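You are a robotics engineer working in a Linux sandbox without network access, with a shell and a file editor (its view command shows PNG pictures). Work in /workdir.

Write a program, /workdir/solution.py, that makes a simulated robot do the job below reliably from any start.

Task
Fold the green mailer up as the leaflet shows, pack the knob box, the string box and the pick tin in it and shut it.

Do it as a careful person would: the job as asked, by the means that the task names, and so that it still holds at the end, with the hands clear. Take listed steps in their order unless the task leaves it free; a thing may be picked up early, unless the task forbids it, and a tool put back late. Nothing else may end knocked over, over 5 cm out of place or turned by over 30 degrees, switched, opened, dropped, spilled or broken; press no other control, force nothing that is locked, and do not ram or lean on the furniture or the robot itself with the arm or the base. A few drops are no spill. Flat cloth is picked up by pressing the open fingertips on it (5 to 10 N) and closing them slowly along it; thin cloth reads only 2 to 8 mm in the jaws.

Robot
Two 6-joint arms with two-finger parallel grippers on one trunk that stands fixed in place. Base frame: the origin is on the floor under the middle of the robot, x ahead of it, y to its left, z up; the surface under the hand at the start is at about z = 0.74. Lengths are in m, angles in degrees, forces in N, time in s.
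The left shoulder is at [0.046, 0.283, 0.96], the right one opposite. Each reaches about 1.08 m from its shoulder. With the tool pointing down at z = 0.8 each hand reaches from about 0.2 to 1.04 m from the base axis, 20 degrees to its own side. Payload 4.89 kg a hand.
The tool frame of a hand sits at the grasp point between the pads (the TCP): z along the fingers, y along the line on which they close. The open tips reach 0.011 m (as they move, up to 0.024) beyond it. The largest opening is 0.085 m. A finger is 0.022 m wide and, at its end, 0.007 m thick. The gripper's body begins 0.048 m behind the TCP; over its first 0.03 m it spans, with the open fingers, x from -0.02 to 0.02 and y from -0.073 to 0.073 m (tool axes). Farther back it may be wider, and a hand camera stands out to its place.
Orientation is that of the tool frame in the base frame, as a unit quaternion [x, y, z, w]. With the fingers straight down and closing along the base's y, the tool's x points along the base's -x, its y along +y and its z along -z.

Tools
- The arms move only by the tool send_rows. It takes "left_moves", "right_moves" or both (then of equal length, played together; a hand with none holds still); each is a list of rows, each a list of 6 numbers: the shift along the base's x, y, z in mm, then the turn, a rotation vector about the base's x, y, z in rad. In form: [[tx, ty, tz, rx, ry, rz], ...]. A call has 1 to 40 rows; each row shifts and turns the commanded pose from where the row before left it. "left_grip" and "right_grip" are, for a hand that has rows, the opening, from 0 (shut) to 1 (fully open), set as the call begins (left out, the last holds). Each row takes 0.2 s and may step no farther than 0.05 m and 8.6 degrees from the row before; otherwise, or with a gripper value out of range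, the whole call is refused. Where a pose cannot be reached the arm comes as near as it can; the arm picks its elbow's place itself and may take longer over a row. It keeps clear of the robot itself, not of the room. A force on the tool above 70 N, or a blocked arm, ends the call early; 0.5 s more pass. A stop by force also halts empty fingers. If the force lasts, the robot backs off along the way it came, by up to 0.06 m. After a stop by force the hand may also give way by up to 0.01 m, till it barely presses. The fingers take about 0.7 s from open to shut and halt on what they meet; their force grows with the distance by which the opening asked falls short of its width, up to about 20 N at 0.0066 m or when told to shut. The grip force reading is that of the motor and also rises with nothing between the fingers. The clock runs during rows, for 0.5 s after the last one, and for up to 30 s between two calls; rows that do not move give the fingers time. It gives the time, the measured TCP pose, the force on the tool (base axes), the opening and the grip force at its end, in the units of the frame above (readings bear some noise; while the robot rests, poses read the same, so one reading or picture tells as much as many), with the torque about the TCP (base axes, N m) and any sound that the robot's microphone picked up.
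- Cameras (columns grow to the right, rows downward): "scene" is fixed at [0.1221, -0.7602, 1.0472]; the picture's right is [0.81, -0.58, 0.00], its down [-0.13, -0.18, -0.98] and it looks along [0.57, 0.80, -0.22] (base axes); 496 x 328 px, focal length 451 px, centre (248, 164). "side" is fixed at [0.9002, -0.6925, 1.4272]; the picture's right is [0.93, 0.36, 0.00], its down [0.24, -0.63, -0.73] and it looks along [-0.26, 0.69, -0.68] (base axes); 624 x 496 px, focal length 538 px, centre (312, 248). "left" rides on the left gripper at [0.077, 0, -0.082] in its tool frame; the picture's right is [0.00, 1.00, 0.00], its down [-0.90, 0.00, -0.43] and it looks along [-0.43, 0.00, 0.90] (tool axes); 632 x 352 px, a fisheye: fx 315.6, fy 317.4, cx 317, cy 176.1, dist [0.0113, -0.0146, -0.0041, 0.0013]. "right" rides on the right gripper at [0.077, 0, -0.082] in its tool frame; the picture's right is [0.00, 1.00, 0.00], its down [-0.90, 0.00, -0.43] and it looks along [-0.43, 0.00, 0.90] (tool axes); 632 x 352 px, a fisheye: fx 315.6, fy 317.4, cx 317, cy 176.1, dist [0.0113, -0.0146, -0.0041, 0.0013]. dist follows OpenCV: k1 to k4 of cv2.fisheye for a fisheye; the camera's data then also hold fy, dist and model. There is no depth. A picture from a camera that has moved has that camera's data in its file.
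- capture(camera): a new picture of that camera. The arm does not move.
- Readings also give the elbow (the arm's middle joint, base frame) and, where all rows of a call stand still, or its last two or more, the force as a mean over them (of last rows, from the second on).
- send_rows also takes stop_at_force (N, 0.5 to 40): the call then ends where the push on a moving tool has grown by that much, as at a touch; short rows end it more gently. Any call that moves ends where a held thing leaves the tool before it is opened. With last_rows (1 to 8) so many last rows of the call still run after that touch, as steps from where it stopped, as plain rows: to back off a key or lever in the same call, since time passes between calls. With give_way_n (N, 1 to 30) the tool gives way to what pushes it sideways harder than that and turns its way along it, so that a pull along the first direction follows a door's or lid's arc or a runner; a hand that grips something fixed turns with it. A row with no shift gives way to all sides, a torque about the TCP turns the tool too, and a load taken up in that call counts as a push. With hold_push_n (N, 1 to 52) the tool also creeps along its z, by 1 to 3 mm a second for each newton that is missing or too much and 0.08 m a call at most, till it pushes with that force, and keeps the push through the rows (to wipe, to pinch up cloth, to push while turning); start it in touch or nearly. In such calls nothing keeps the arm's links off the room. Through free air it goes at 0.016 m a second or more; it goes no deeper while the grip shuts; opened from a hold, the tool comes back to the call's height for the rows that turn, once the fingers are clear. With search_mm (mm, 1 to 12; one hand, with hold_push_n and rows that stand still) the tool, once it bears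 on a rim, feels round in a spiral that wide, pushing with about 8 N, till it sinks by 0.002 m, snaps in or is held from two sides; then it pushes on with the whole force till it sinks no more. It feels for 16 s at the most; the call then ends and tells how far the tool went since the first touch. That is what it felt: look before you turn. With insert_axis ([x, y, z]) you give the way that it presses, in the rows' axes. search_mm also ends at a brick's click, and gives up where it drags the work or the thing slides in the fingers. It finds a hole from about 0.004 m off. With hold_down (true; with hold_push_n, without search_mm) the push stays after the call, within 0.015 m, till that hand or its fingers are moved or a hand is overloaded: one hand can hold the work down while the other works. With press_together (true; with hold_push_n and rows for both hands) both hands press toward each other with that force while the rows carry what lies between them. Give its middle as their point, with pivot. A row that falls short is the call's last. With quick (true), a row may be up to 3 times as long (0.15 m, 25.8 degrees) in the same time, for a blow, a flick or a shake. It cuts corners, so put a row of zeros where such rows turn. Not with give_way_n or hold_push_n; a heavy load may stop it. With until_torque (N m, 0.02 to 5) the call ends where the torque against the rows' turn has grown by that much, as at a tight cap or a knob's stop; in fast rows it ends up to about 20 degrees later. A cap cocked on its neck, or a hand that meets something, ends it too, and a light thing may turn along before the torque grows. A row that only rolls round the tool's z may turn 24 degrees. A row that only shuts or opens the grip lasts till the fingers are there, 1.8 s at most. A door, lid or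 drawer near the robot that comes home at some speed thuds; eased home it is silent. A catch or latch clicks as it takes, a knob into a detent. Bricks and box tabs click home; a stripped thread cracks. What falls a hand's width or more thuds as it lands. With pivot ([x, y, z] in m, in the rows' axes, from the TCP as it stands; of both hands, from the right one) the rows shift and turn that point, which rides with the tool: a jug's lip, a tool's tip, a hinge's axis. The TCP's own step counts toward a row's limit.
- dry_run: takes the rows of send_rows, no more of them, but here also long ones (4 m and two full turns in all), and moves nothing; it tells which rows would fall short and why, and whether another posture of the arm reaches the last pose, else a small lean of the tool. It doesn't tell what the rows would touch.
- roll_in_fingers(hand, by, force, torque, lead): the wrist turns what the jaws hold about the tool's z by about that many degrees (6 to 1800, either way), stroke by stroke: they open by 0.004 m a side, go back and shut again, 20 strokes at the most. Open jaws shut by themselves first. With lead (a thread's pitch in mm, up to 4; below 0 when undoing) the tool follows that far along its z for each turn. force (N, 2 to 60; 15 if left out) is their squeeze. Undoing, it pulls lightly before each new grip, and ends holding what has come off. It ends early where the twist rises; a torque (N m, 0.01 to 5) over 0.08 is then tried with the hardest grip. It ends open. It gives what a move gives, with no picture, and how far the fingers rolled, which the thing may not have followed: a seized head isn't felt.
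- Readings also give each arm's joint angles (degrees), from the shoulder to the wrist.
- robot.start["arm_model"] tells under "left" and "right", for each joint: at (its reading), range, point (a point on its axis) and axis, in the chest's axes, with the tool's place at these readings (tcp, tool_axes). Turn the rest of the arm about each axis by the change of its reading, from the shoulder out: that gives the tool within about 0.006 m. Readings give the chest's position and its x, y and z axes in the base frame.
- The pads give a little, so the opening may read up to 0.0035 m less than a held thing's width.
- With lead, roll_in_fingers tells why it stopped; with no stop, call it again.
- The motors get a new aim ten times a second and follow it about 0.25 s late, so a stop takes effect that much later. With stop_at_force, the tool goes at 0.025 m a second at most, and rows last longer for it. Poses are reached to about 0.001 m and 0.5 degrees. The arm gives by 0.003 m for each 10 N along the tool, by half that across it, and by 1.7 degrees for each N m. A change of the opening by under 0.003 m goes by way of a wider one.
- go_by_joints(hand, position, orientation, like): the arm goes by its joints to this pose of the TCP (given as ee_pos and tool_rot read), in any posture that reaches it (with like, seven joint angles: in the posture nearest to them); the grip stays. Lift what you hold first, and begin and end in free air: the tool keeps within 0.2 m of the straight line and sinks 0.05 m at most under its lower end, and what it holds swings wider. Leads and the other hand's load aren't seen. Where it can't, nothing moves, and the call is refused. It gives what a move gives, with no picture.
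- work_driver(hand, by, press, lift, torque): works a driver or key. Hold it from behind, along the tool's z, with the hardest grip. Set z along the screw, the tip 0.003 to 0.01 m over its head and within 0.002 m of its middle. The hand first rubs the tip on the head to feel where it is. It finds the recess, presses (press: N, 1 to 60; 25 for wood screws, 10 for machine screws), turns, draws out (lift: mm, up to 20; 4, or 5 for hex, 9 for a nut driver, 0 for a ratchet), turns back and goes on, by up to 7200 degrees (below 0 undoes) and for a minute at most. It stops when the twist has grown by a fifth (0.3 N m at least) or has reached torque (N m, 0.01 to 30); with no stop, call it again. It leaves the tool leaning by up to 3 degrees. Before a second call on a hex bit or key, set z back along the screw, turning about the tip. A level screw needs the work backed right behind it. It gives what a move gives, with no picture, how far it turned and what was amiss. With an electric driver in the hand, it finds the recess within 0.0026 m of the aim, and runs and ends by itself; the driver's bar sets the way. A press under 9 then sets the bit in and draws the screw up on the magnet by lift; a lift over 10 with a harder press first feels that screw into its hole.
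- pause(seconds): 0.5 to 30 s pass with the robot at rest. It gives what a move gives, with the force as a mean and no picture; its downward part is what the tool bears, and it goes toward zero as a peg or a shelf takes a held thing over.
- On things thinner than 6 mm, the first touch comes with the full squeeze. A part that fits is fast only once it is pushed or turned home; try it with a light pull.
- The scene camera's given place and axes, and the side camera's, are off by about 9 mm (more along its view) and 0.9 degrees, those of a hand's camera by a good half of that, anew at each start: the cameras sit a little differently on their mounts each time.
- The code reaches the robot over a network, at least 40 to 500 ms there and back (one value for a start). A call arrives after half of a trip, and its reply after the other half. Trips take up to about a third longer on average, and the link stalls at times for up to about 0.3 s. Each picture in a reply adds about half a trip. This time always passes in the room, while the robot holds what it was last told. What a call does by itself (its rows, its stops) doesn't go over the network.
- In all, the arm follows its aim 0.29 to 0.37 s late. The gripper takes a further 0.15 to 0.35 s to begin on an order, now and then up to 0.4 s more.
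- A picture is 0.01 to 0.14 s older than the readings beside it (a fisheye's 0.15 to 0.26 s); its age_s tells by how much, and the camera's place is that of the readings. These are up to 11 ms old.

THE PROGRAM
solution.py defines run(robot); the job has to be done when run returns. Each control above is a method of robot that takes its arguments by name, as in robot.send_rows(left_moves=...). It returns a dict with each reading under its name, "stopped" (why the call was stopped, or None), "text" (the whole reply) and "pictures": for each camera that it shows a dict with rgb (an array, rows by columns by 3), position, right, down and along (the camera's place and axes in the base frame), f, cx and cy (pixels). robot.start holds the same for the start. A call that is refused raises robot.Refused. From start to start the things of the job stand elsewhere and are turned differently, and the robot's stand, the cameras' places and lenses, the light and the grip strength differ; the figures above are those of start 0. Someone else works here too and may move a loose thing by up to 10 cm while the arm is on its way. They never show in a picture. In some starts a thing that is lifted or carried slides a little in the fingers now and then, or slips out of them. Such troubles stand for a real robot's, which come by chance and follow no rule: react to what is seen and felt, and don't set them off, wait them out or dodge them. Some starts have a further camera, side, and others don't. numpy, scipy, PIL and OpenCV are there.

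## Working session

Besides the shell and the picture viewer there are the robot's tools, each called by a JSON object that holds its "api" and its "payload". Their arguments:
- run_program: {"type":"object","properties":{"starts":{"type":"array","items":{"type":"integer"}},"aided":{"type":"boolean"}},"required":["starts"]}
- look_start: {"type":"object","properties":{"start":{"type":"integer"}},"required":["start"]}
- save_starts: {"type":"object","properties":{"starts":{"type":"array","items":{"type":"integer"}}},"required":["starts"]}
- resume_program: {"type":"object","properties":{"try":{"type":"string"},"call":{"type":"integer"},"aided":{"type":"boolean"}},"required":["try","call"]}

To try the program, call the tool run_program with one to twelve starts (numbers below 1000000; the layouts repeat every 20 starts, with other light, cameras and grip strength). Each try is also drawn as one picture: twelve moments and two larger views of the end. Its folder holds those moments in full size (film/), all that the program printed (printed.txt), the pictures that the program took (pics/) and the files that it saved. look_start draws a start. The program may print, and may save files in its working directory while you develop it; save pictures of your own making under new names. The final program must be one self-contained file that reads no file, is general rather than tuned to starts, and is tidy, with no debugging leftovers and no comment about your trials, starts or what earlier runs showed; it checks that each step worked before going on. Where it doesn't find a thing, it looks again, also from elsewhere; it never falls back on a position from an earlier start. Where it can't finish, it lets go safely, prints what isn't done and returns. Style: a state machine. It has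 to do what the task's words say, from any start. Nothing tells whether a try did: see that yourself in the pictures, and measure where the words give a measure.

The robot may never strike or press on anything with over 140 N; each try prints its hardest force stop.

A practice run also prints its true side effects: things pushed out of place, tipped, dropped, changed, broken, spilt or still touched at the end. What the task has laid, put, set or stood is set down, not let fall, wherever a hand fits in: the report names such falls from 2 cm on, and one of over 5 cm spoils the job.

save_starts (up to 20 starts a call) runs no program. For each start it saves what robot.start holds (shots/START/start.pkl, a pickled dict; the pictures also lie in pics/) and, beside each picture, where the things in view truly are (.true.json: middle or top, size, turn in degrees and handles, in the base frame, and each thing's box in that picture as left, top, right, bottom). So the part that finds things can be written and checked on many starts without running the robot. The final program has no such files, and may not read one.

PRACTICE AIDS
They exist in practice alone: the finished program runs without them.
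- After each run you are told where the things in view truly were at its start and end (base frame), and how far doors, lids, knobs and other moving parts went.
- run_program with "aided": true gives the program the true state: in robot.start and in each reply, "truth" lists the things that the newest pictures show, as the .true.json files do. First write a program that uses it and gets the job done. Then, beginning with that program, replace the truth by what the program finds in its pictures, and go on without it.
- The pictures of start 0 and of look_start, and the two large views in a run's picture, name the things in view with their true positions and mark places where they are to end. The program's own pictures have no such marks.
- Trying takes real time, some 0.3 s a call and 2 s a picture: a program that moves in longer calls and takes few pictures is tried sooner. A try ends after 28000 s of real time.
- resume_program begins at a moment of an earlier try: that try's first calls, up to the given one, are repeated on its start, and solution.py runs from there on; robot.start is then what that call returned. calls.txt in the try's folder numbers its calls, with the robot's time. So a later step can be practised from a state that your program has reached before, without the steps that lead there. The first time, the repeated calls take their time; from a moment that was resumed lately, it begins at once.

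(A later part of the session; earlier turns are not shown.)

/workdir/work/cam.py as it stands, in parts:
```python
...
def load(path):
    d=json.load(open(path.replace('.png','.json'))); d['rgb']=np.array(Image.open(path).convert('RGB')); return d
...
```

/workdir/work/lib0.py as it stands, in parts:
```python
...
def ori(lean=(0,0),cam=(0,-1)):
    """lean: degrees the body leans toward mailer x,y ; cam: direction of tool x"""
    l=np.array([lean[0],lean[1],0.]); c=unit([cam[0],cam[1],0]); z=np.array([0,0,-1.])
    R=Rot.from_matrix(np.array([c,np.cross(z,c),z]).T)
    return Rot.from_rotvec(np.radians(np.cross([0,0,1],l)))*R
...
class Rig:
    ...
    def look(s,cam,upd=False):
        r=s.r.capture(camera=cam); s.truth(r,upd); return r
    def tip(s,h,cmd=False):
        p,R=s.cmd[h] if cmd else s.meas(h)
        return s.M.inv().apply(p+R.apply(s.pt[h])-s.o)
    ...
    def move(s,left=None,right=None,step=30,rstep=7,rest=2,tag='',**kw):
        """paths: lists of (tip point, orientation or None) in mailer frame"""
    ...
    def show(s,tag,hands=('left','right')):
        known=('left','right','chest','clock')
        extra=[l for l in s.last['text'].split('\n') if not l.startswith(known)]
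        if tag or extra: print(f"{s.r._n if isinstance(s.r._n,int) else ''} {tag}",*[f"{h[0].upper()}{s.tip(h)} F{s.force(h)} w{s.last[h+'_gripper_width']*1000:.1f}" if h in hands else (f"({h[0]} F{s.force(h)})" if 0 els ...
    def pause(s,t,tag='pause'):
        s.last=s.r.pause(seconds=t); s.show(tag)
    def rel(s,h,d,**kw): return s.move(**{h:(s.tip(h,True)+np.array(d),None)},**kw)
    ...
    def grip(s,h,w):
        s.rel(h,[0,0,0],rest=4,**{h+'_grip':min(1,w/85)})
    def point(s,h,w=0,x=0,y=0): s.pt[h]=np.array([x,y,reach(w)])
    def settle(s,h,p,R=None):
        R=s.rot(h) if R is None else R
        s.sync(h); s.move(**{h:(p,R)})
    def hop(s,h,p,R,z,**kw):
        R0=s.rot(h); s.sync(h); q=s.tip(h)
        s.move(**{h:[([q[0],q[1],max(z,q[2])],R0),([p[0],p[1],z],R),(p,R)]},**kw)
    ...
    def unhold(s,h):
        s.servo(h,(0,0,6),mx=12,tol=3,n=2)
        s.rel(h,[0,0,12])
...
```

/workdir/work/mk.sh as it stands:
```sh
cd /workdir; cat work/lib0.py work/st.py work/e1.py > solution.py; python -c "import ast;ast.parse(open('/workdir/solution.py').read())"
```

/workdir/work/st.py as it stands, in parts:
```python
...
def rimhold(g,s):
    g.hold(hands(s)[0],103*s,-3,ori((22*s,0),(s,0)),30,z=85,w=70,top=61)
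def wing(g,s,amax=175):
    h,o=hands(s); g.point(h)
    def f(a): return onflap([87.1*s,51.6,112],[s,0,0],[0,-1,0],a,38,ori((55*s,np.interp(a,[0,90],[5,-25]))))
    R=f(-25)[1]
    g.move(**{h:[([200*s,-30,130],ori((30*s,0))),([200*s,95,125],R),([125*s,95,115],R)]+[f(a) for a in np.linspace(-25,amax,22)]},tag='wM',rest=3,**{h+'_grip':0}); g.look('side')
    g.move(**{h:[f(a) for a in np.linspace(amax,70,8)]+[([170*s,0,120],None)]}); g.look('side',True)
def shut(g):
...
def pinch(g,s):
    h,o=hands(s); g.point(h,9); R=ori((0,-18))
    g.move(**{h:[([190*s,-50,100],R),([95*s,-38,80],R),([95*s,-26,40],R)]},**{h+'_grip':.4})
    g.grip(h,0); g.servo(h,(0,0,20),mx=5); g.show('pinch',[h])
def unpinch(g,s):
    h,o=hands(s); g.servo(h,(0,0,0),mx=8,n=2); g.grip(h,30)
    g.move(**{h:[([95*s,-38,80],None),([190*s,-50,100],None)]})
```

View /workdir/start0/pics/000_side.png

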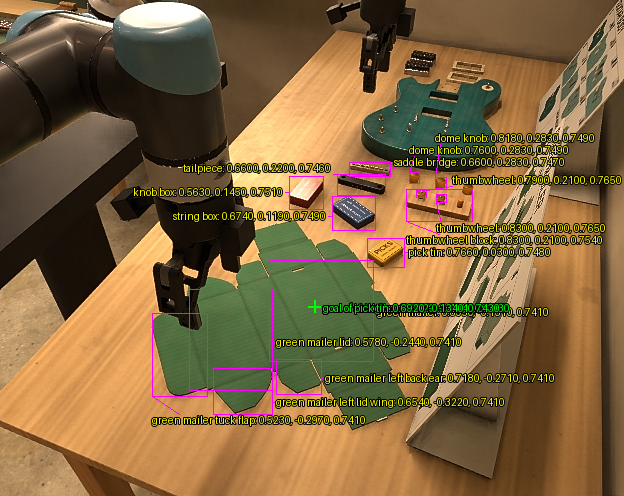

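View /workdir/work/m_side0.png

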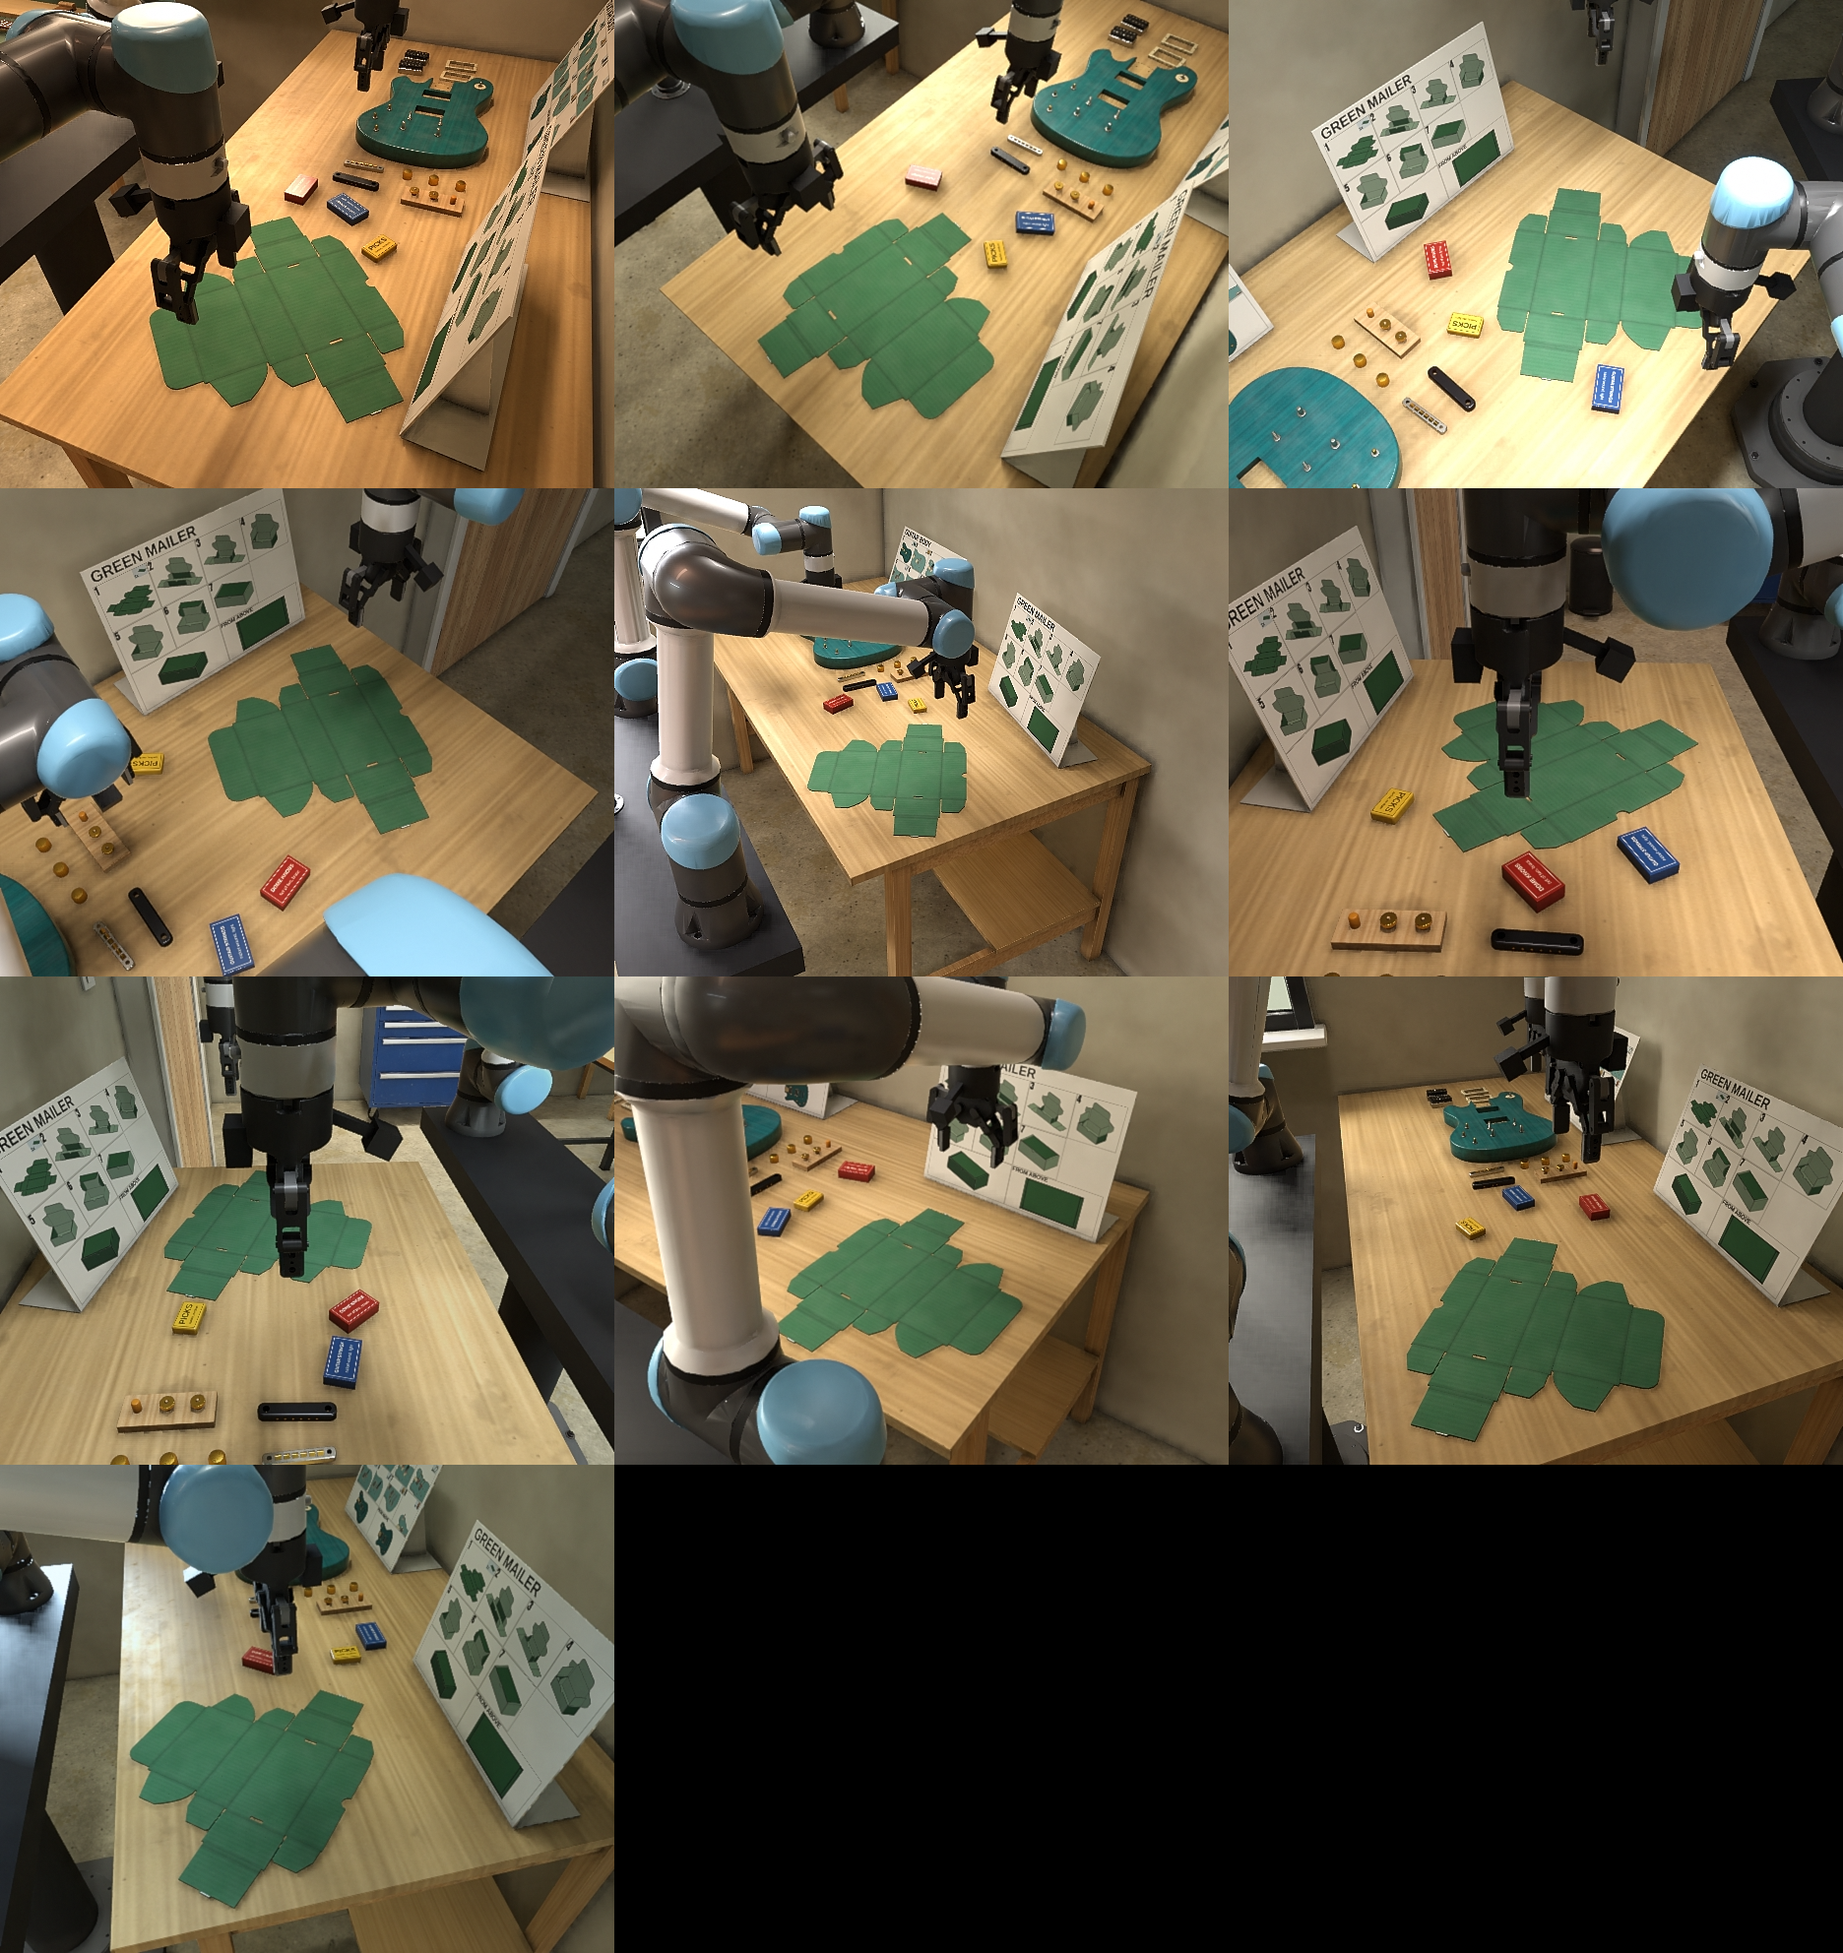

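```bash
cd /workdir; sed -n 222,242p runs/033_start14/calls.txt | cut -c1-150; python - <<'E'
import json,glob,numpy as np
seen={}
for f in glob.glob('shots/14/pics/*.true.json'):
    for t in json.load(open(f))['things']: seen[t['name']]=t
for n,t in seen.items():
    if not n.startswith('green mailer '): print(t)
for s in range(20):
    seen={}
    for f in glob.glob(f'shots/{s}/pics/*.true.json'):
        for t in json.load(open(f))['things']: seen[t['name']]=t
    print(s,*[f"{n[:6]}({seen[n]['centre'][0]:.2f},{seen[n]['centre'][1]:.2f},{seen[n].get('yaw')})" for n in ('green mailer','knob box','string box','pick tin','tailpiece','thumbwheel block') if n in seen],[seen[n].get('size') for n in ('knob box',) if n in seen])
E
```

```text
222 531.3 s send_rows
223 533.1 s send_rows
224 534.7 s send_rows
225 535.1 s capture
226 537.1 s send_rows
227 539.0 s send_rows
228 540.8 s send_rows
229 547.3 s send_rows
230 547.7 s capture
231 551.1 s send_rows
232 553.6 s send_rows
233 555.4 s send_rows
234 557.2 s send_rows
235 559.1 s send_rows
236 560.9 s send_rows
237 561.3 s capture
238 570.1 s send_rows
239 570.5 s capture
240 574.3 s send_rows
241 574.7 s capture
242 579.1 s send_rows
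{'name': 'green mailer', 'centre': [0.493, -0.163, 0.741], 'size': [0.196, 0.103, 0.003], 'yaw': -82.0, 'tilt': 0, 'foot_top_z': [0.74, 0.743], 'box': [-7, -30, 104, 92]}
{'name': 'knob box', 'centre': [0.46, 0.192, 0.751], 'size': [0.074, 0.044, 0.022], 'yaw': -141.0, 'tilt': 0, 'foot_top_z': [0.74, 0.762], 'box': [196, -77, 279, 1]}
{'name': 'string box', 'centre': [0.725, 0.044, 0.749], 'size': [0.078, 0.046, 0.018], 'yaw': 26.0, 'tilt': 0, 'foot_top_z': [0.74, 0.758], 'box': [128, 136, 182, 199]}
{'name': 'pick tin', 'centre': [0.621, 0.091, 0.748], 'size': [0.06, 0.04, 0.017], 'yaw': 115.0, 'tilt': 0, 'foot_top_z': [0.74, 0.757], 'box': [146, 71, 198, 120]}
{'name': 'saddle bridge', 'centre': [0.61, 0.283, 0.747], 'size': [0.015, 0.091, 0.014], 'yaw': -87.0, 'tilt': 0, 'foot_top_z': [0.74, 0.753], 'box': [310, 43, 327, 117]}
{'name': 'tailpiece', 'centre': [0.61, 0.22, 0.746], 'size': [0.022, 0.106, 0.013], 'yaw': -93.0, 'tilt': 0, 'foot_top_z': [0.74, 0.753], 'box': [255, 37, 279, 123]}
{'name': 'dome knob', 'centre': [0.71, 0.283, 0.749], 'size': [0.021, 0.021, 0.018], 'yaw': -90.0, 'tilt': 0, 'foot_top_z': [0.74, 0.758], 'box': [311, 148, 327, 166]}
0 green (0.69,-0.13,134.0) knob b(0.56,0.14,85.0) string(0.67,0.12,151.0) pick t(0.77,0.03,64.0) tailpi(0.66,0.22,-93.0) thumbw(0.83,0.21,-90.0) [[0.074, 0.044, 0.022]]
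1 green (0.64,-0.07,-100.0) knob b(0.54,0.20,-157.0) string(0.80,0.25,34.0) pick t(0.78,0.14,134.0) tailpi(0.66,0.37,-93.0) thumbw(0.83,0.36,-90.0) [[0.074, 0.044, 0.022]]
2 green (0.72,-0.08,75.0) knob b(0.96,-0.13,-82.0) string(0.68,0.17,74.0) pick t(0.91,0.03,-16.0) [[0.074, 0.044, 0.022]]
3 green (0.61,-0.22,-22.0) knob b(0.46,0.08,-78.0) string(0.44,0.21,-22.0) pick t(0.80,0.12,50.0) tailpi(0.56,0.27,-93.0) thumbw(0.73,0.26,-90.0) [[0.074, 0.044, 0.022]]
4 green (0.61,-0.15,58.0) knob b(0.56,0.24,15.0) string(0.71,0.24,-102.0) pick t(0.75,0.13,79.0) tailpi(0.66,0.32,-93.0) [[0.074, 0.044, 0.022]]
5 green (0.51,-0.04,-144.0) knob b(0.57,0.18,-51.0) string(0.42,0.13,-63.0) pick t(0.78,0.04,73.0) tailpi(0.56,0.27,-93.0) thumbw(0.73,0.26,-90.0) [[0.074, 0.044, 0.022]]
6 green (0.66,-0.08,71.0) knob b(0.46,0.19,-141.0) string(0.49,0.29,-105.0) pick t(0.72,0.19,-100.0) tailpi(0.56,0.37,-93.0) [[0.074, 0.044, 0.022]]
7 green (0.52,-0.12,179.0) knob b(0.77,0.13,107.0) string(0.52,0.14,-153.0) pick t(0.62,0.14,7.0) tailpi(0.61,0.27,-93.0) [[0.074, 0.044, 0.022]]
8 green (0.44,-0.22,-126.0) knob b(0.74,0.03,-93.0) string(0.59,0.13,99.0) pick t(0.46,0.04,109.0) tailpi(0.56,0.22,-93.0) thumbw(0.73,0.21,-90.0) [[0.074, 0.044, 0.022]]
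9 green (0.54,-0.17,50.0) knob b(0.56,0.14,-38.0) string(0.80,0.17,-91.0) pick t(0.73,0.12,-3.0) tailpi(0.61,0.32,-93.0) [[0.074, 0.044, 0.022]]
10 green (0.56,-0.23,-81.0) knob b(0.59,0.12,-76.0) string(0.72,0.02,-145.0) pick t(0.75,0.11,-124.0) tailpi(0.56,0.22,-93.0) thumbw(0.73,0.21,-90.0) [[0.074, 0.044, 0.022]]
11 green (0.57,-0.14,-150.0) knob b(0.46,0.08,-58.0) string(0.57,0.17,167.0) pick t(0.79,0.10,7.0) tailpi(0.61,0.27,-93.0) thumbw(0.78,0.26,-90.0) [[0.074, 0.044, 0.022]]
12 green (0.69,-0.15,108.0) knob b(0.81,0.00,169.0) string(0.39,0.07,78.0) pick t(0.78,0.09,147.0) tailpi(0.61,0.27,-93.0) [[0.074, 0.044, 0.022]]
13 green (0.72,-0.04,131.0) knob b(0.54,0.20,-47.0) string(0.67,0.30,-81.0) pick t(0.82,0.22,112.0) tailpi(0.66,0.37,-93.0) [[0.074, 0.044, 0.022]]
14 green (0.49,-0.16,-82.0) knob b(0.46,0.19,-141.0) string(0.72,0.04,26.0) pick t(0.62,0.09,115.0) tailpi(0.61,0.22,-93.0) [[0.074, 0.044, 0.022]]
15 green (0.66,-0.17,-125.0) knob b(0.58,0.10,-138.0) string(0.69,0.13,0.0) pick t(0.83,0.12,91.0) tailpi(0.66,0.27,-93.0) [[0.074, 0.044, 0.022]]
16 green (0.48,-0.16,-81.0) knob b(0.54,0.13,80.0) string(0.64,0.18,0.0) pick t(0.42,0.13,144.0) thumbw(0.73,0.26,-90.0) [[0.074, 0.044, 0.022]]
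17 green (0.49,-0.13,13.0) knob b(0.68,0.07,173.0) string(0.49,0.22,135.0) pick t(0.73,0.21,-152.0) tailpi(0.56,0.32,-93.0) thumbw(0.73,0.31,-90.0) [[0.074, 0.044, 0.022]]
18 green (0.55,-0.19,44.0) knob b(0.50,0.17,-87.0) string(0.65,0.09,-112.0) pick t(0.75,0.12,137.0) tailpi(0.61,0.32,-93.0) [[0.074, 0.044, 0.022]]
19 green (0.63,-0.13,126.0) knob b(0.43,0.12,-171.0) string(0.62,0.18,9.0) pick t(0.78,0.16,-86.0) tailpi(0.61,0.27,-93.0) thumbw(0.78,0.26,-90.0) [[0.074, 0.044, 0.022]]
```

View /workdir/runs/033_start14/pics/274_side.png

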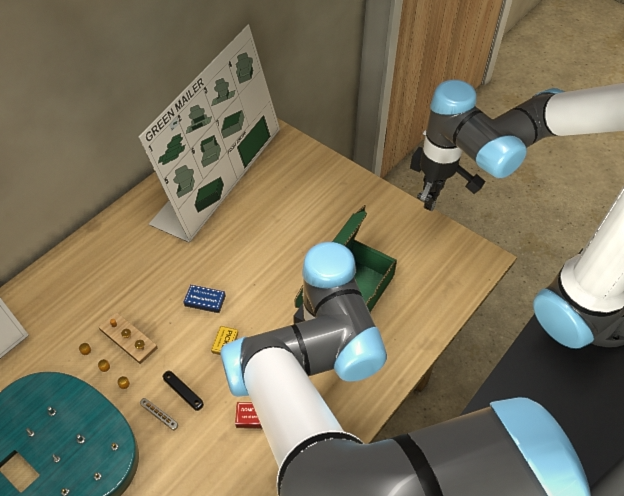

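```bash
cd /workdir; cp work/e1.py work/e_full.py; cat >> work/st.py <<'E'
def pack(g,name,x,push=None):
    h='left'; g.look('side',True); g.look('left'); t=g.things[name]; L,W,H=np.array(t['size'])*1000
    c=g.M.inv().apply(np.array(t['centre'])*1000-g.o); a=np.radians(t['yaw']-g.yaw); u=np.array([np.cos(a),np.sin(a)])
    if u[1]>0: u=-u
    R=ori(u*22,u); g.point(h,W); z=max(6.5,H-13); p=c[:2]+u*4
    g.hop(h,[*p,z+25],R,110,left_grip=(W+24)/85); g.settle(h,[*p,z],R); g.grip(h,0); g.show('grasp',[h])
    g.move(left=[([*p,100],R)]); g.pause(2)
    A=ori((0,-30)); B=ori((0,-22))
    g.move(left=[([-170,-40,100],A),([x,-30,100],A),([x,-4,80],A),([x,-2,50],A),([x,0,30],B)],tag='in')
    g.settle(h,[x,0,z+4],B); g.show('down',[h]); g.grip(h,W+8); g.look('left')
    if push is not None:
        s=np.sign(push); g.move(left=[([x,0,35],B)]); g.point(h)
        g.move(left=[([x-s*(W/2+17),2,35],B)],left_grip=0,rest=5)
        g.move(left=[([x-s*(W/2+17),4,12],B),([push-s*(W+7),4,12],B)],step=6,tag='push',rest=3)
        g.rel(h,[-s*4,0,0]); x=g.tip(h,True)[0]
    g.move(left=[([x,0,30],B),([x,-2,50],A),([x,-4,80],A),([x,-30,100],A)]); g.look('left'); g.move(left=[([-170,-40,100],A)])
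    g.look('side',True)
    for n in ('string box','pick tin','knob box'):
        t=g.things[n]; print(n,g.M.inv().apply(np.array(t['centre'])*1000-g.o),t['yaw']-g.yaw)
E
cat > work/e1.py <<'E'
def run(robot):
    g=Rig(robot)
    pack(g,'string box',20,78); pack(g,'pick tin',-20,-78); pack(g,'knob box',-3)
    pinch(g,-1); g.look('side',True); wing(g,1)
    pinch(g,1); unpinch(g,-1); g.look('side',True); wing(g,-1,180)
    g.move(left=[([-190,-20,110],ori((-25,0),(-1,0)))]); rimhold(g,-1); unpinch(g,1); g.look('side',True)
    shut(g); g.unhold('left'); g.rel('left',[-60,-40,60]); g.look('side'); g.look('left'); g.look('right')
E
sh work/mk.sh
```

```text
(no output)
```

{"api": "resume_program", "payload": {"try": "033_start14", "call": 230, "aided": true}}

```text
start 14: the program ran to its end; ended at 796 s after 121 calls; force stops 0; side effects: knob pack on the floor; parts box flap is still touched; knob pack was dropped, not set down; picture: runs/034_start14/film.png
truly, at the start (base frame, m): green mailer middle [0.493, -0.163, 0.741], turned -82.0 degrees; knob box middle [0.46, 0.192, 0.751], turned -141.0 degrees; green mailer inside top [0.497, -0.163, 0.743], turned -82.0 degrees; string box middle [0.725, 0.044, 0.749], turned 26.0 degrees; pick tin middle [0.621, 0.091, 0.748], turned 115.0 degrees; green mailer right back ear middle [0.589, -0.268, 0.741], turned to 0.0 degrees (shut 90.0, open 0.0); green mailer right wall top middle [0.516, -0.324, 0.741], turned to -0.0 degrees (shut 90.0, open 0.0); green mailer right outer wall middle [0.511, -0.291, 0.741], turned to -0.0 degrees (shut 90.0, open 0.0); green mailer right lid wing middle [0.669, -0.248, 0.741], turned to 0.0 degrees (shut 90.0, open 0.0); green mailer right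 inner wall middle [0.521, -0.357, 0.741], turned to -0.0 degrees (shut 90.0, open 0.0); green mailer back wall middle [0.574, -0.151, 0.741], turned to -0.0 degrees (shut 90.0, open 0.0); green mailer right front ear middle [0.43, -0.291, 0.741], turned to -0.0 degrees (shut 90.0, open 0.0); green mailer lid middle [0.653, -0.14, 0.741], turned to -0.0 degrees (shut 90.0, open 0.0); saddle bridge middle [0.61, 0.283, 0.747], turned -87.0 degrees; tailpiece middle [0.61, 0.22, 0.746], turned -93.0 degrees; dome knob middle [0.71, 0.283, 0.749], turned -90.0 degrees
truly, at the end (base frame, m): green mailer middle [0.256, -0.285, 0.732], turned -88.0 degrees; green mailer inside top [0.258, -0.285, 0.736], turned -88.0 degrees; string box middle [0.68, -0.013, 0.749], turned 32.0 degrees; pick tin middle [0.452, -0.116, 0.748], turned 13.0 degrees; green mailer left lid wing middle [0.218, -0.175, 0.834], turned to 1.5 degrees (shut 90.0, open 0.0); green mailer lid middle [0.222, -0.284, 0.836], turned to 25.7 degrees (shut 90.0, open 0.0); green mailer tuck flap middle [0.153, -0.286, 0.853], turned to 47.8 degrees (shut 90.0, open 0.0); green mailer left wall top middle [0.22, -0.19, 0.782], turned to 85.3 degrees (shut 90.0, open 0.0); green mailer right lid wing middle [0.225, -0.394, 0.838], turned to 0.1 degrees (shut 90.0, open 0.0); green mailer back wall middle [0.282, -0.284, 0.786], turned to 91.3 degrees (shut 90.0, open 0.0); green mailer left outer wall middle [0.236, -0.187, 0.756], turned to 89.6 degrees (shut 90.0, open 0.0); green mailer right wall top middle [0.226, -0.381, 0.786], turned to 88.5 degrees (shut 90.0, open 0.0); green mailer right inner wall middle [0.241, -0.377, 0.761], turned to 90.8 degrees (shut 90.0, open 0.0); green mailer right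 outer wall middle [0.242, -0.384, 0.76], turned to 89.6 degrees (shut 90.0, open 0.0); green mailer front wall middle [0.196, -0.287, 0.73], turned to 91.0 degrees (shut 90.0, open 0.0); green mailer right front ear middle [0.219, -0.381, 0.743], turned to 89.5 degrees (shut 90.0, open 0.0)
truly, parts that move: green mailer right back ear turns from 90 (shut) to 0 (open) degrees: 0 at the start, -62.3 to 161.1 on the way, 89.5 at the end; green mailer right wall top turns from 90 (shut) to 0 (open) degrees: -0 at the start, -0 to 98.2 on the way, 88.5 at the end; green mailer right outer wall turns from 90 (shut) to 0 (open) degrees: -0 at the start, -0.2 to 89.9 on the way, 89.6 at the end; green mailer right lid wing turns from 90 (shut) to 0 (open) degrees: 0 at the start, 0 to 7.2 on the way, 0.1 at the end; green mailer right inner wall turns from 90 (shut) to 0 (open) degrees: -0 at the start, -0 to 108.7 on the way, 90.8 at the end; green mailer back wall turns from 90 (shut) to 0 (open) degrees: -0 at the start, -0.1 to 157.9 on the way, 91.3 at the end; green mailer right front ear turns from 90 (shut) to 0 (open) degrees: -0 at the start, -75.5 to 166.3 on the way, 89.5 at the end; green mailer lid turns from 90 (shut) to 0 (open) degrees: -0 at the start, -12.9 to 49.2 on the way, 25.7 at the end
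0.9
string box [-50.4 257.1   9. ] 96.0
pick tin [-169.7  249.7    8. ] 179.0
knob box [-308.2  143.7   11. ] -77.0
  T  
  T  
25 grasp L[-166.6  249.3    7.7] F[-0.1  0.1  0.2] w40.1 
27 pause L[-166.6  249.5  103.2] F[ 0.  -0.2 -0.5] w40.1 R[ 187.6 -104.1  119. ] F[0.1 0.1 0. ] w0.2
28 in L[-20.4  -1.3  31.6] F[-0.1 -0.3 -0.7] w40.1 
29 down L[-19.9   0.    9.9] F[ 0.6 -0.  -0.7] w40.1 
  T M[  18.2 -211.4    1. ] yaw -37.0 tilt 0 B=91.3 LID=1.4
34 push L[-28.8   3.1  11.8] F[ 0.1 -0.1 -0.1] w0.1 
  T  lW=-1.3
  T M[0. 0. 1.] yaw -37.0 tilt 0 
string box [151.6 448.5   9. ] 69.0
pick tin [ 31.5 229.1   8. ] 50.0
knob box [-129.7  464.5   11. ] -104.0
  T  
  T  
44 grasp L[-130.9  463.5    7.4] F[ 0.1 -0.   0.2] w44.0 
46 pause L[-131.2  465.    99.3] F[-0.2  0.1 -0.7] w44.0 R[199.6  18.7 119. ] F[-0.1  0.   0. ] w0.2
47 in L[-160.2  107.5   97.3] F[ 0.   0.3 -0.3] w44.0 
48 down L[-160.2  107.6   97.5] F[-0.4  0.2 -1.2] w44.0 
49  L[-160.1  107.6   97.4] F[ 0.   0.1 -0.2] w51.9  heard: thud
  T  
  T  
  T  
string box [151.6 448.5   9. ] 69.0
pick tin [ 31.5 229.1   8. ] 50.0
knob box [ 102.3  306.2 -729. ] 9.0
60 pinch L[-252.3  106.6   61.5] F[ 0.6  0.8 -0.1] w0.3 
  T  
63 wM  R[ 53.   34.7 112. ] F[ 2.9 -0.1  2.9] w0.2
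  T M[-39.4   4.1   1. ] yaw -56.0 tilt 0 LID=5.3 rW=7.2
  T M[0. 0. 1.] yaw -63.0 tilt 0 rW=1.5
72 pinch  R[190.6 -39.8 101. ] F[-0.6 -0.5  0.5] w0.0
  T  
76 wM L[-281.5    9.3  108.5] F[ 0.9 -0.1 -0.8] w0.0 
  T  
  T  
91 hold L[-102.4   -0.8   42.1] F[ 0.4 -0.4 -0.3] w69.9 
  T M[0. 0. 1.] yaw -66.0 tilt 0 lW=0.4
96 t90  R[  3.7  13.2 164.4] F[ 1.5 -0.8  4.6] w33.9
  T  LID=7.9 TF=74.2
98 l50  R[  3.8 -25.6 116.5] F[-0.9  0.1  2.3] w33.9
  T M[ 3.1 21.6  1. ] yaw -70.0 tilt 0 LID=49.2 TF=68.8 lW=-3.4 rW=0.4
100 l68  R[  3.8 -25.6 116.4] F[-0.5 -1.1  2.9] w33.9
  T  
[  0.  -11.8  93.2]
102 l74  R[  3.3 -11.5 121.1] F[ 0.1 -0.1  1.9] w33.9
  T M[10.8  9.4  5. ] yaw -76.0 tilt 13 LID=38.5 TF=48.1 lW=-1.5
104 l86  R[  2.2 -15.4 105.3] F[-0.  -0.1 -0.4] w33.9
  T M[  5.1 -13.2  -5. ] yaw -89.0 tilt 31 LID=30.4 TF=48.6 lW=4.4
106 press  R[  3.1 -14.4  99.8] F[ 0.2  0.  -0.1] w33.9
  T  
108 press  R[  2.8 -14.5  96.6] F[ 0.2 -0.2 -0.5] w33.9
  T  
110 press  R[  2.6 -15.8  93.6] F[-0.1  0.3  0. ] w33.9
  T  
  T  TF=47.8
114 pause L[-126.    -5.6   42.3] F[-0.4 -0.4  0.9] w69.9 R[  3.1 -13.9 164.4] F[-0. -0. -0.] w33.9
  T  
  T M[  0.7 -15.6  -7. ] yaw -88.0 tilt 33 LID=25.8 lW=1.5
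  T M[ -0.2 -15.2  -8. ] yaw -88.0 tilt 33 
  T
```

```bash
cd /workdir; head -30 runs/034_start14/printed.txt | cut -c1-400
```

```text
  T M[0. 0. 1.] yaw -82.0 tilt 0 lFE=89.5 rFE=89.5 rBE=89.4 lO=89.6 rO=89.5 lT=85.4 rT=88.6 lI=93.9 rI=90.7
  T  
  T  
6 grasp L[-168.5  256.7    7.2] F[0.1 0.1 0. ] w0.0 
8 pause L[-168.4  255.2  103. ] F[-0.1 -0.  -0.1] w0.0 R[218.8 -61.4 119. ] F[0.  0.1 0.2] w0.2
9 in L[21.3 -0.8 30.4] F[ 0.3 -0.2 -0.1] w0.0 
10 down L[19.   1.7  9.1] F[0.1 0.4 0.2] w0.0 
  T M[  8.  -22.3   1. ] yaw -64.0 tilt 0 F=91.1 B=89.7 LID=1.2 lBE=89.4
15 push L[24.4  6.1 11.7] F[ 0.1  0.3 -0.3] w0.0 
  T M[  8.2 -20.3   1. ] yaw -64.0 tilt 0 LID=0.2 TF=45.2
  T M[0. 0. 1.] yaw -64.0 tilt 0 lW=0.9
string box [-50.4 257.1   9. ] 96.0
pick tin [-169.7  249.7    8. ] 179.0
knob box [-308.2  143.7   11. ] -77.0
  T  
  T  
25 grasp L[-166.6  249.3    7.7] F[-0.1  0.1  0.2] w40.1 
27 pause L[-166.6  249.5  103.2] F[ 0.  -0.2 -0.5] w40.1 R[ 187.6 -104.1  119. ] F[0.1 0.1 0. ] w0.2
28 in L[-20.4  -1.3  31.6] F[-0.1 -0.3 -0.7] w40.1 
29 down L[-19.9   0.    9.9] F[ 0.6 -0.  -0.7] w40.1 
  T M[  18.2 -211.4    1. ] yaw -37.0 tilt 0 B=91.3 LID=1.4
34 push L[-28.8   3.1  11.8] F[ 0.1 -0.1 -0.1] w0.1 
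  T  lW=-1.3
  T M[0. 0. 1.] yaw -37.0 tilt 0 
string box [151.6 448.5   9. ] 69.0
pick tin [ 31.5 229.1   8. ] 50.0
knob box [-129.7  464.5   11. ] -104.0
  T  
  T  
44 grasp L[-130.9  463.5    7.4] F[ 0.1 -0.   0.2] w44.0 
```

View /workdir/runs/034_start14/film.png

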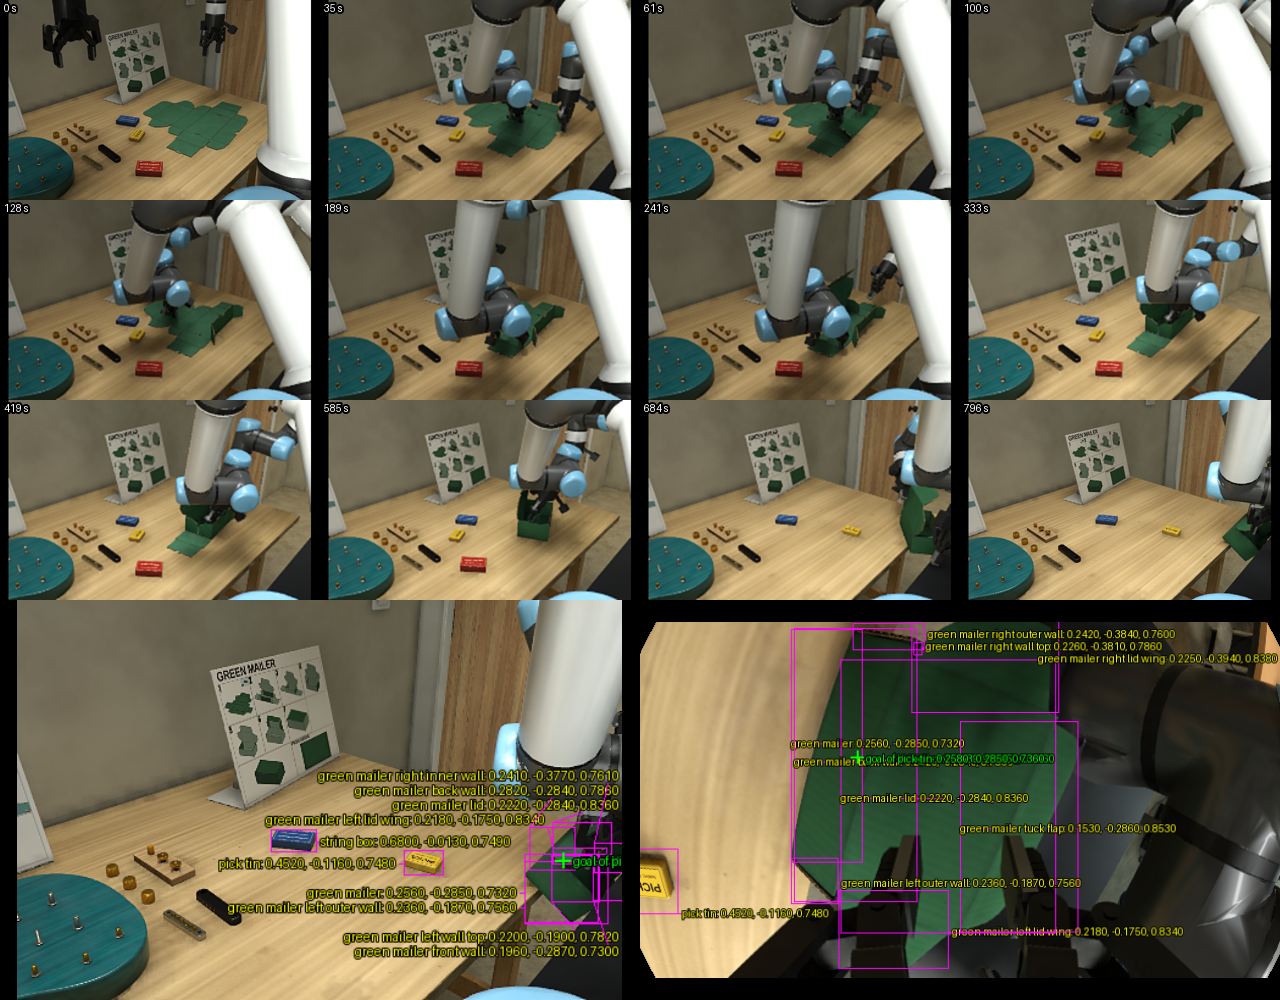

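```bash
cd /workdir; python - <<'E'
s=open('work/st.py').read()
a=s.index("    h='left'; g.look('side',True); g.look('left'); t="); b=s.index("    A=ori((0,-30))")
s=s[:a]+'''    h='left'; g.move(left=[([-240,-40,100],ori()),([-240,130,100],ori())]); old=None
    for i in range(3):
        t=g.things[name]; L,W,H=np.array(t['size'])*1000
        c=g.M.inv().apply(np.array(t['centre'])*1000-g.o); a=np.radians(t['yaw']-g.yaw); u=np.array([np.cos(a),np.sin(a)])
        if old is not None and np.linalg.norm(c-old)<2: break
        if u[1]>0: u=-u
        R=ori(u*22,u); g.point(h,W); z=max(6.5,H-13); p=c[:2]+u*4; old=c
        g.hop(h,[*p,z+45],R,80,left_grip=(W+24)/85); g.look('left')
    g.settle(h,[*p,z],R); g.grip(h,0); g.show('grasp',[h])
    g.move(left=[([*p,60],R),([-240,150,60],ori((0,-22))),([-240,-40,80],None)]); g.pause(2)
'''+s[b:]
open('work/st.py','w').write(s)
E
sh work/mk.sh
```

```text
(no output)
```

{"api": "resume_program", "payload": {"try": "033_start14", "call": 230, "aided": true}}

```text
start 14: the program ran to its end; ended at 836 s after 123 calls; force stops 0; side effects: none; picture: runs/035_start14/film.png
truly, at the start (base frame, m): green mailer middle [0.493, -0.163, 0.741], turned -82.0 degrees; knob box middle [0.46, 0.192, 0.751], turned -141.0 degrees; green mailer inside top [0.497, -0.163, 0.743], turned -82.0 degrees; string box middle [0.725, 0.044, 0.749], turned 26.0 degrees; pick tin middle [0.621, 0.091, 0.748], turned 115.0 degrees; green mailer right back ear middle [0.589, -0.268, 0.741], turned to 0.0 degrees (shut 90.0, open 0.0); green mailer right wall top middle [0.516, -0.324, 0.741], turned to -0.0 degrees (shut 90.0, open 0.0); green mailer right outer wall middle [0.511, -0.291, 0.741], turned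 to -0.0 degrees (shut 90.0, open 0.0); green mailer right lid wing middle [0.669, -0.248, 0.741], turned to 0.0 degrees (shut 90.0, open 0.0); green mailer right inner wall middle [0.521, -0.357, 0.741], turned to -0.0 degrees (shut 90.0, open 0.0); green mailer back wall middle [0.574, -0.151, 0.741], turned to -0.0 degrees (shut 90.0, open 0.0); green mailer right front ear middle [0.43, -0.291, 0.741], turned to -0.0 degrees (shut 90.0, open 0.0); green mailer lid middle [0.653, -0.14, 0.741], turned to -0.0 degrees (shut 90.0, open 0.0); saddle bridge middle [0.61, 0.283, 0.747], turned -87.0 degrees; tailpiece middle [0.61, 0.22, 0.746], turned -93.0 degrees; dome knob middle [0.71, 0.283, 0.749], turned -90.0 degrees
truly, at the end (base frame, m): knob box middle [0.5, 0.153, 0.751], turned -148.0 degrees; string box middle [0.672, -0.007, 0.749], turned 40.0 degrees; green mailer lid middle [0.493, -0.163, 0.801], turned to 90.8 degrees (shut 90.0, open 0.0); green mailer left wall top middle [0.481, -0.069, 0.803], turned to 85.8 degrees (shut 90.0, open 0.0); green mailer tuck flap middle [0.444, -0.17, 0.772], turned to 88.8 degrees (shut 90.0, open 0.0); green mailer front wall middle [0.441, -0.17, 0.772], turned to 89.1 degrees (shut 90.0, open 0.0); green mailer left outer wall middle [0.48, -0.066, 0.772], turned to 89.6 degrees (shut 90.0, open 0.0); green mailer right wall top middle [0.505, -0.258, 0.803], turned to 89.7 degrees (shut 90.0, open 0.0); green mailer left lid wing middle [0.483, -0.076, 0.778], turned to 89.0 degrees (shut 90.0, open 0.0); green mailer left inner wall middle [0.481, -0.073, 0.773], turned to 93.5 degrees (shut 90.0, open 0.0); green mailer right lid wing middle [0.505, -0.249, 0.778], turned to 90.7 degrees (shut 90.0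, open 0.0); green mailer right front ear middle [0.476, -0.261, 0.771], turned to 89.4 degrees (shut 90.0, open 0.0); green mailer back wall middle [0.543, -0.157, 0.772], turned to 91.2 degrees (shut 90.0, open 0.0); green mailer right inner wall middle [0.505, -0.254, 0.773], turned to 89.6 degrees (shut 90.0, open 0.0); green mailer right outer wall middle [0.506, -0.261, 0.772], turned to 89.5 degrees (shut 90.0, open 0.0); tailpiece middle [0.61, 0.22, 0.746], turned -93.0 degrees
truly, parts that move: green mailer right back ear turns from 90 (shut) to 0 (open) degrees: 0 at the start, 0 to 89.4 on the way, 89.4 at the end; green mailer right wall top turns from 90 (shut) to 0 (open) degrees: -0 at the start, -0 to 91.1 on the way, 89.7 at the end; green mailer right outer wall turns from 90 (shut) to 0 (open) degrees: -0 at the start, -0 to 90.1 on the way, 89.5 at the end; green mailer right lid wing turns from 90 (shut) to 0 (open) degrees: 0 at the start, 0 to 164.8 on the way, 90.7 at the end; green mailer right inner wall turns from 90 (shut) to 0 (open) degrees: -0 at the start, -0 to 91.8 on the way, 89.6 at the end; green mailer back wall turns from 90 (shut) to 0 (open) degrees: -0 at the start, -0 to 91.3 on the way, 91.2 at the end; green mailer right front ear turns from 90 (shut) to 0 (open) degrees: -0 at the start, -0 to 89.4 on the way, 89.4 at the end; green mailer lid turns from 90 (shut) to 0 (open) degrees: -0 at the start, -3.1 to 90.9 on the way, 90.8 at the end
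 0. ] w0.2
28 in L[-18.6   2.3  31.8] F[-0.1 -0.3 -0.5] w39.7 
29 down L[-20.3  -1.7   9.5] F[-0.2 -0.3  1. ] w39.7 
  T  
34 push L[-30.5   2.9   8.9] F[0.1 0.2 0.1] w0.0 
  T  
  T  
string box [-127.2  201.7    9. ] 122.0
pick tin [-62.2   2.7  11. ] -95.0
knob box [-330.3   21.2   11. ] -59.0
  T  
44 grasp L[-328.4   16.9    5.1] F[0. 0. 0.] w43.9 
46 restore  R[217.  -62.  120.1] F[0.  0.  0.1] w0.2
47 again L[-240.3  -40.4   80.6] F[-0.  -0.4  0.3] w0.0 
48 pause L[-240.3  -40.5   80.5] F[-0.  -0.2  0.1] w0.0 R[216.9 -61.9 120.1] F[-0.2 -0.  -0.1] w0.2
49 in L[-2.4  1.  31.4] F[ 0.4 -0.1 -0.2] w0.0 
50 down L[-2.5 -0.1 13.2] F[-0.1  0.2 -0.1] w0.0 
  T  
  T  
  T  
string box [-127.2  201.7    9. ] 122.0
pick tin [-62.2   2.7  11. ] -95.0
knob box [-309.6   53.6   11. ] -66.0
62 pinch L[-94.1 -27.5  40.3] F[ 0.6 -1.1 19.2] w9.5 
  T M[0. 0. 2.] yaw -82.0 tilt 0 lI=95.2
64 wM  R[ 49.9  35.4 112.2] F[ 0.8 -0.9  0.2] w0.2
  T M[0. 0. 3.] yaw -82.0 tilt 1 LID=-3.1 rW=164.6 lO=90.3 lI=94.7
  T M[0. 0. 2.] yaw -82.0 tilt 0 B=88.9 rW=90.8 lO=89.7
72 pinch  R[ 95.2 -26.9  42.2] F[ 1.1 -1.7 19.5] w9.7
  T M[0. 0. 1.] yaw -82.0 tilt 0 LID=-1.4 rO=90.1 rT=89.2 lI=93.7 rI=91.3
78 wM L[-50.9  37.3 111.7] F[-0.9 -1.  -0.1] w0.0 
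  T M[0.1 1.  2. ] yaw -82.0 tilt 0 LID=-3.1 lW=160.2 rT=89.9 rI=90.6
  T M[0. 0. 1.] yaw -82.0 tilt 0 B=86.8 LID=-1.4 lW=88.5
89 hold L[-101.3   -3.5   60.4] F[-1.8 -2.7 28.1] w72.1 
  T  lBE=90.0 lO=90.4 rO=89.5
96 t90  R[ -0.5   2.3 160.5] F[-1.  -0.1  3.4] w34.2
  T M[ 1.  -0.1  1. ] yaw -83.0 tilt 0 B=88.9 LID=9.6 TF=84.4
98 l50  R[ -0.5 -37.6 103.9] F[-2.1 -2.8  4.7] w34.8
  T  B=91.3 LID=43.7 TF=108.1
100 l68  R[ -0.4 -43.9  74.4] F[-0.6 -2.4  3.1] w35.4
  T M[1.1 0.9 1. ] yaw -82.0 tilt 0 LID=61.0 TF=111.9
[ -0.  -11.8  93.2]
102 l74  R[ -1.2 -30.   89.2] F[0.2 0.8 1.1] w34.2
  T  F=90.2 LID=71.0 TF=103.9 lW=89.0
104 l86  R[ -0.9 -35.1  72. ] F[-1.   1.   2.1] w34.2
  T M[1.1 0.9 1. ] yaw -83.0 tilt 0 F=89.6 LID=83.2 TF=95.9
106 press  R[ -1.2 -34.1  67.8] F[-0.4 -0.9  2. ] w33.5
  T  LID=86.0 TF=93.4
108 press  R[ -1.5 -34.1  64.1] F[0.2 0.3 2. ] w33.9
  T  LID=88.6 TF=91.0
110 press  R[ -1.1 -33.6  60.8] F[-0.6 -0.   1.8] w33.9
  T  F=89.1 LID=90.9 TF=88.7
  T  
114 pause L[-100.9   -3.    59.9] F[-1.3 -1.7 26.2] w72.2 R[ -0.7 -33.2 131. ] F[ 0. -0. -0.] w33.9
  T  
119 restore  R[  0.1 -32.7 130.2] F[0.  0.1 0.1] w33.9
120 again L[-104.1   -4.5   67.2] F[ 0.   0.2 -0.1] w69.8 
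  T  lBE=89.5 lO=89.6
  T  
  T  rFE=89.4 rI=89.6
```

```bash
cd /workdir; head -36 runs/035_start14/printed.txt | cut -c1-200
```

```text
  T M[0. 0. 1.] yaw -82.0 tilt 0 TF=44.3 lBE=89.4 rBE=89.4 lO=89.6 rO=89.5 lT=85.4 rT=88.6 lI=93.9 rI=90.7
  T  
6 grasp L[-170.2  258.     6. ] F[-0.3 -0.4  0.9] w0.0 
8 pause L[-242.5  -42.2   78.6] F[ 0.  -0.1  0.2] w0.0 R[218.8 -61.5 119. ] F[-0.  -0.1  0.1] w0.2
9 in L[19.  -2.3 29.7] F[-0.  -0.1 -0.3] w0.0 
10 down L[19.6 -0.8  9.2] F[0.4 0.5 0.4] w0.0 
  T M[ 1.  -0.1  1. ] yaw -82.0 tilt 0 F=91.1 B=89.5
15 push L[24.1  5.2 11.2] F[ 0.1 -0.3 -0.1] w0.0 
  T  
  T M[0. 0. 1.] yaw -82.0 tilt 0 
string box [-127.2  201.7    9. ] 122.0
pick tin [-231.3  164.8    8. ] 197.0
knob box [-330.3   21.2   11. ] -59.0
  T  
25 grasp L[-233.7  163.7    6.7] F[-0.1 -0.2 -0. ] w39.7 
27 pause L[-238.6  -38.2   79.8] F[-0.1 -0.1 -0.3] w39.7 R[217.8 -61.4 119. ] F[ 0.1 -0.2  0. ] w0.2
28 in L[-18.6   2.3  31.8] F[-0.1 -0.3 -0.5] w39.7 
29 down L[-20.3  -1.7   9.5] F[-0.2 -0.3  1. ] w39.7 
  T  
34 push L[-30.5   2.9   8.9] F[0.1 0.2 0.1] w0.0 
  T  
  T  
string box [-127.2  201.7    9. ] 122.0
pick tin [-62.2   2.7  11. ] -95.0
knob box [-330.3   21.2   11. ] -59.0
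  T  
44 grasp L[-328.4   16.9    5.1] F[0. 0. 0.] w43.9 
46 restore  R[217.  -62.  120.1] F[0.  0.  0.1] w0.2
47 again L[-240.3  -40.4   80.6] F[-0.  -0.4  0.3] w0.0 
48 pause L[-240.3  -40.5   80.5] F[-0.  -0.2  0.1] w0.0 R[216.9 -61.9 120.1] F[-0.2 -0.  -0.1] w0.2
49 in L[-2.4  1.  31.4] F[ 0.4 -0.1 -0.2] w0.0 
50 down L[-2.5 -0.1 13.2] F[-0.1  0.2 -0.1] w0.0 
  T  
  T  
  T  
string box [-127.2  201.7    9. ] 122.0
```

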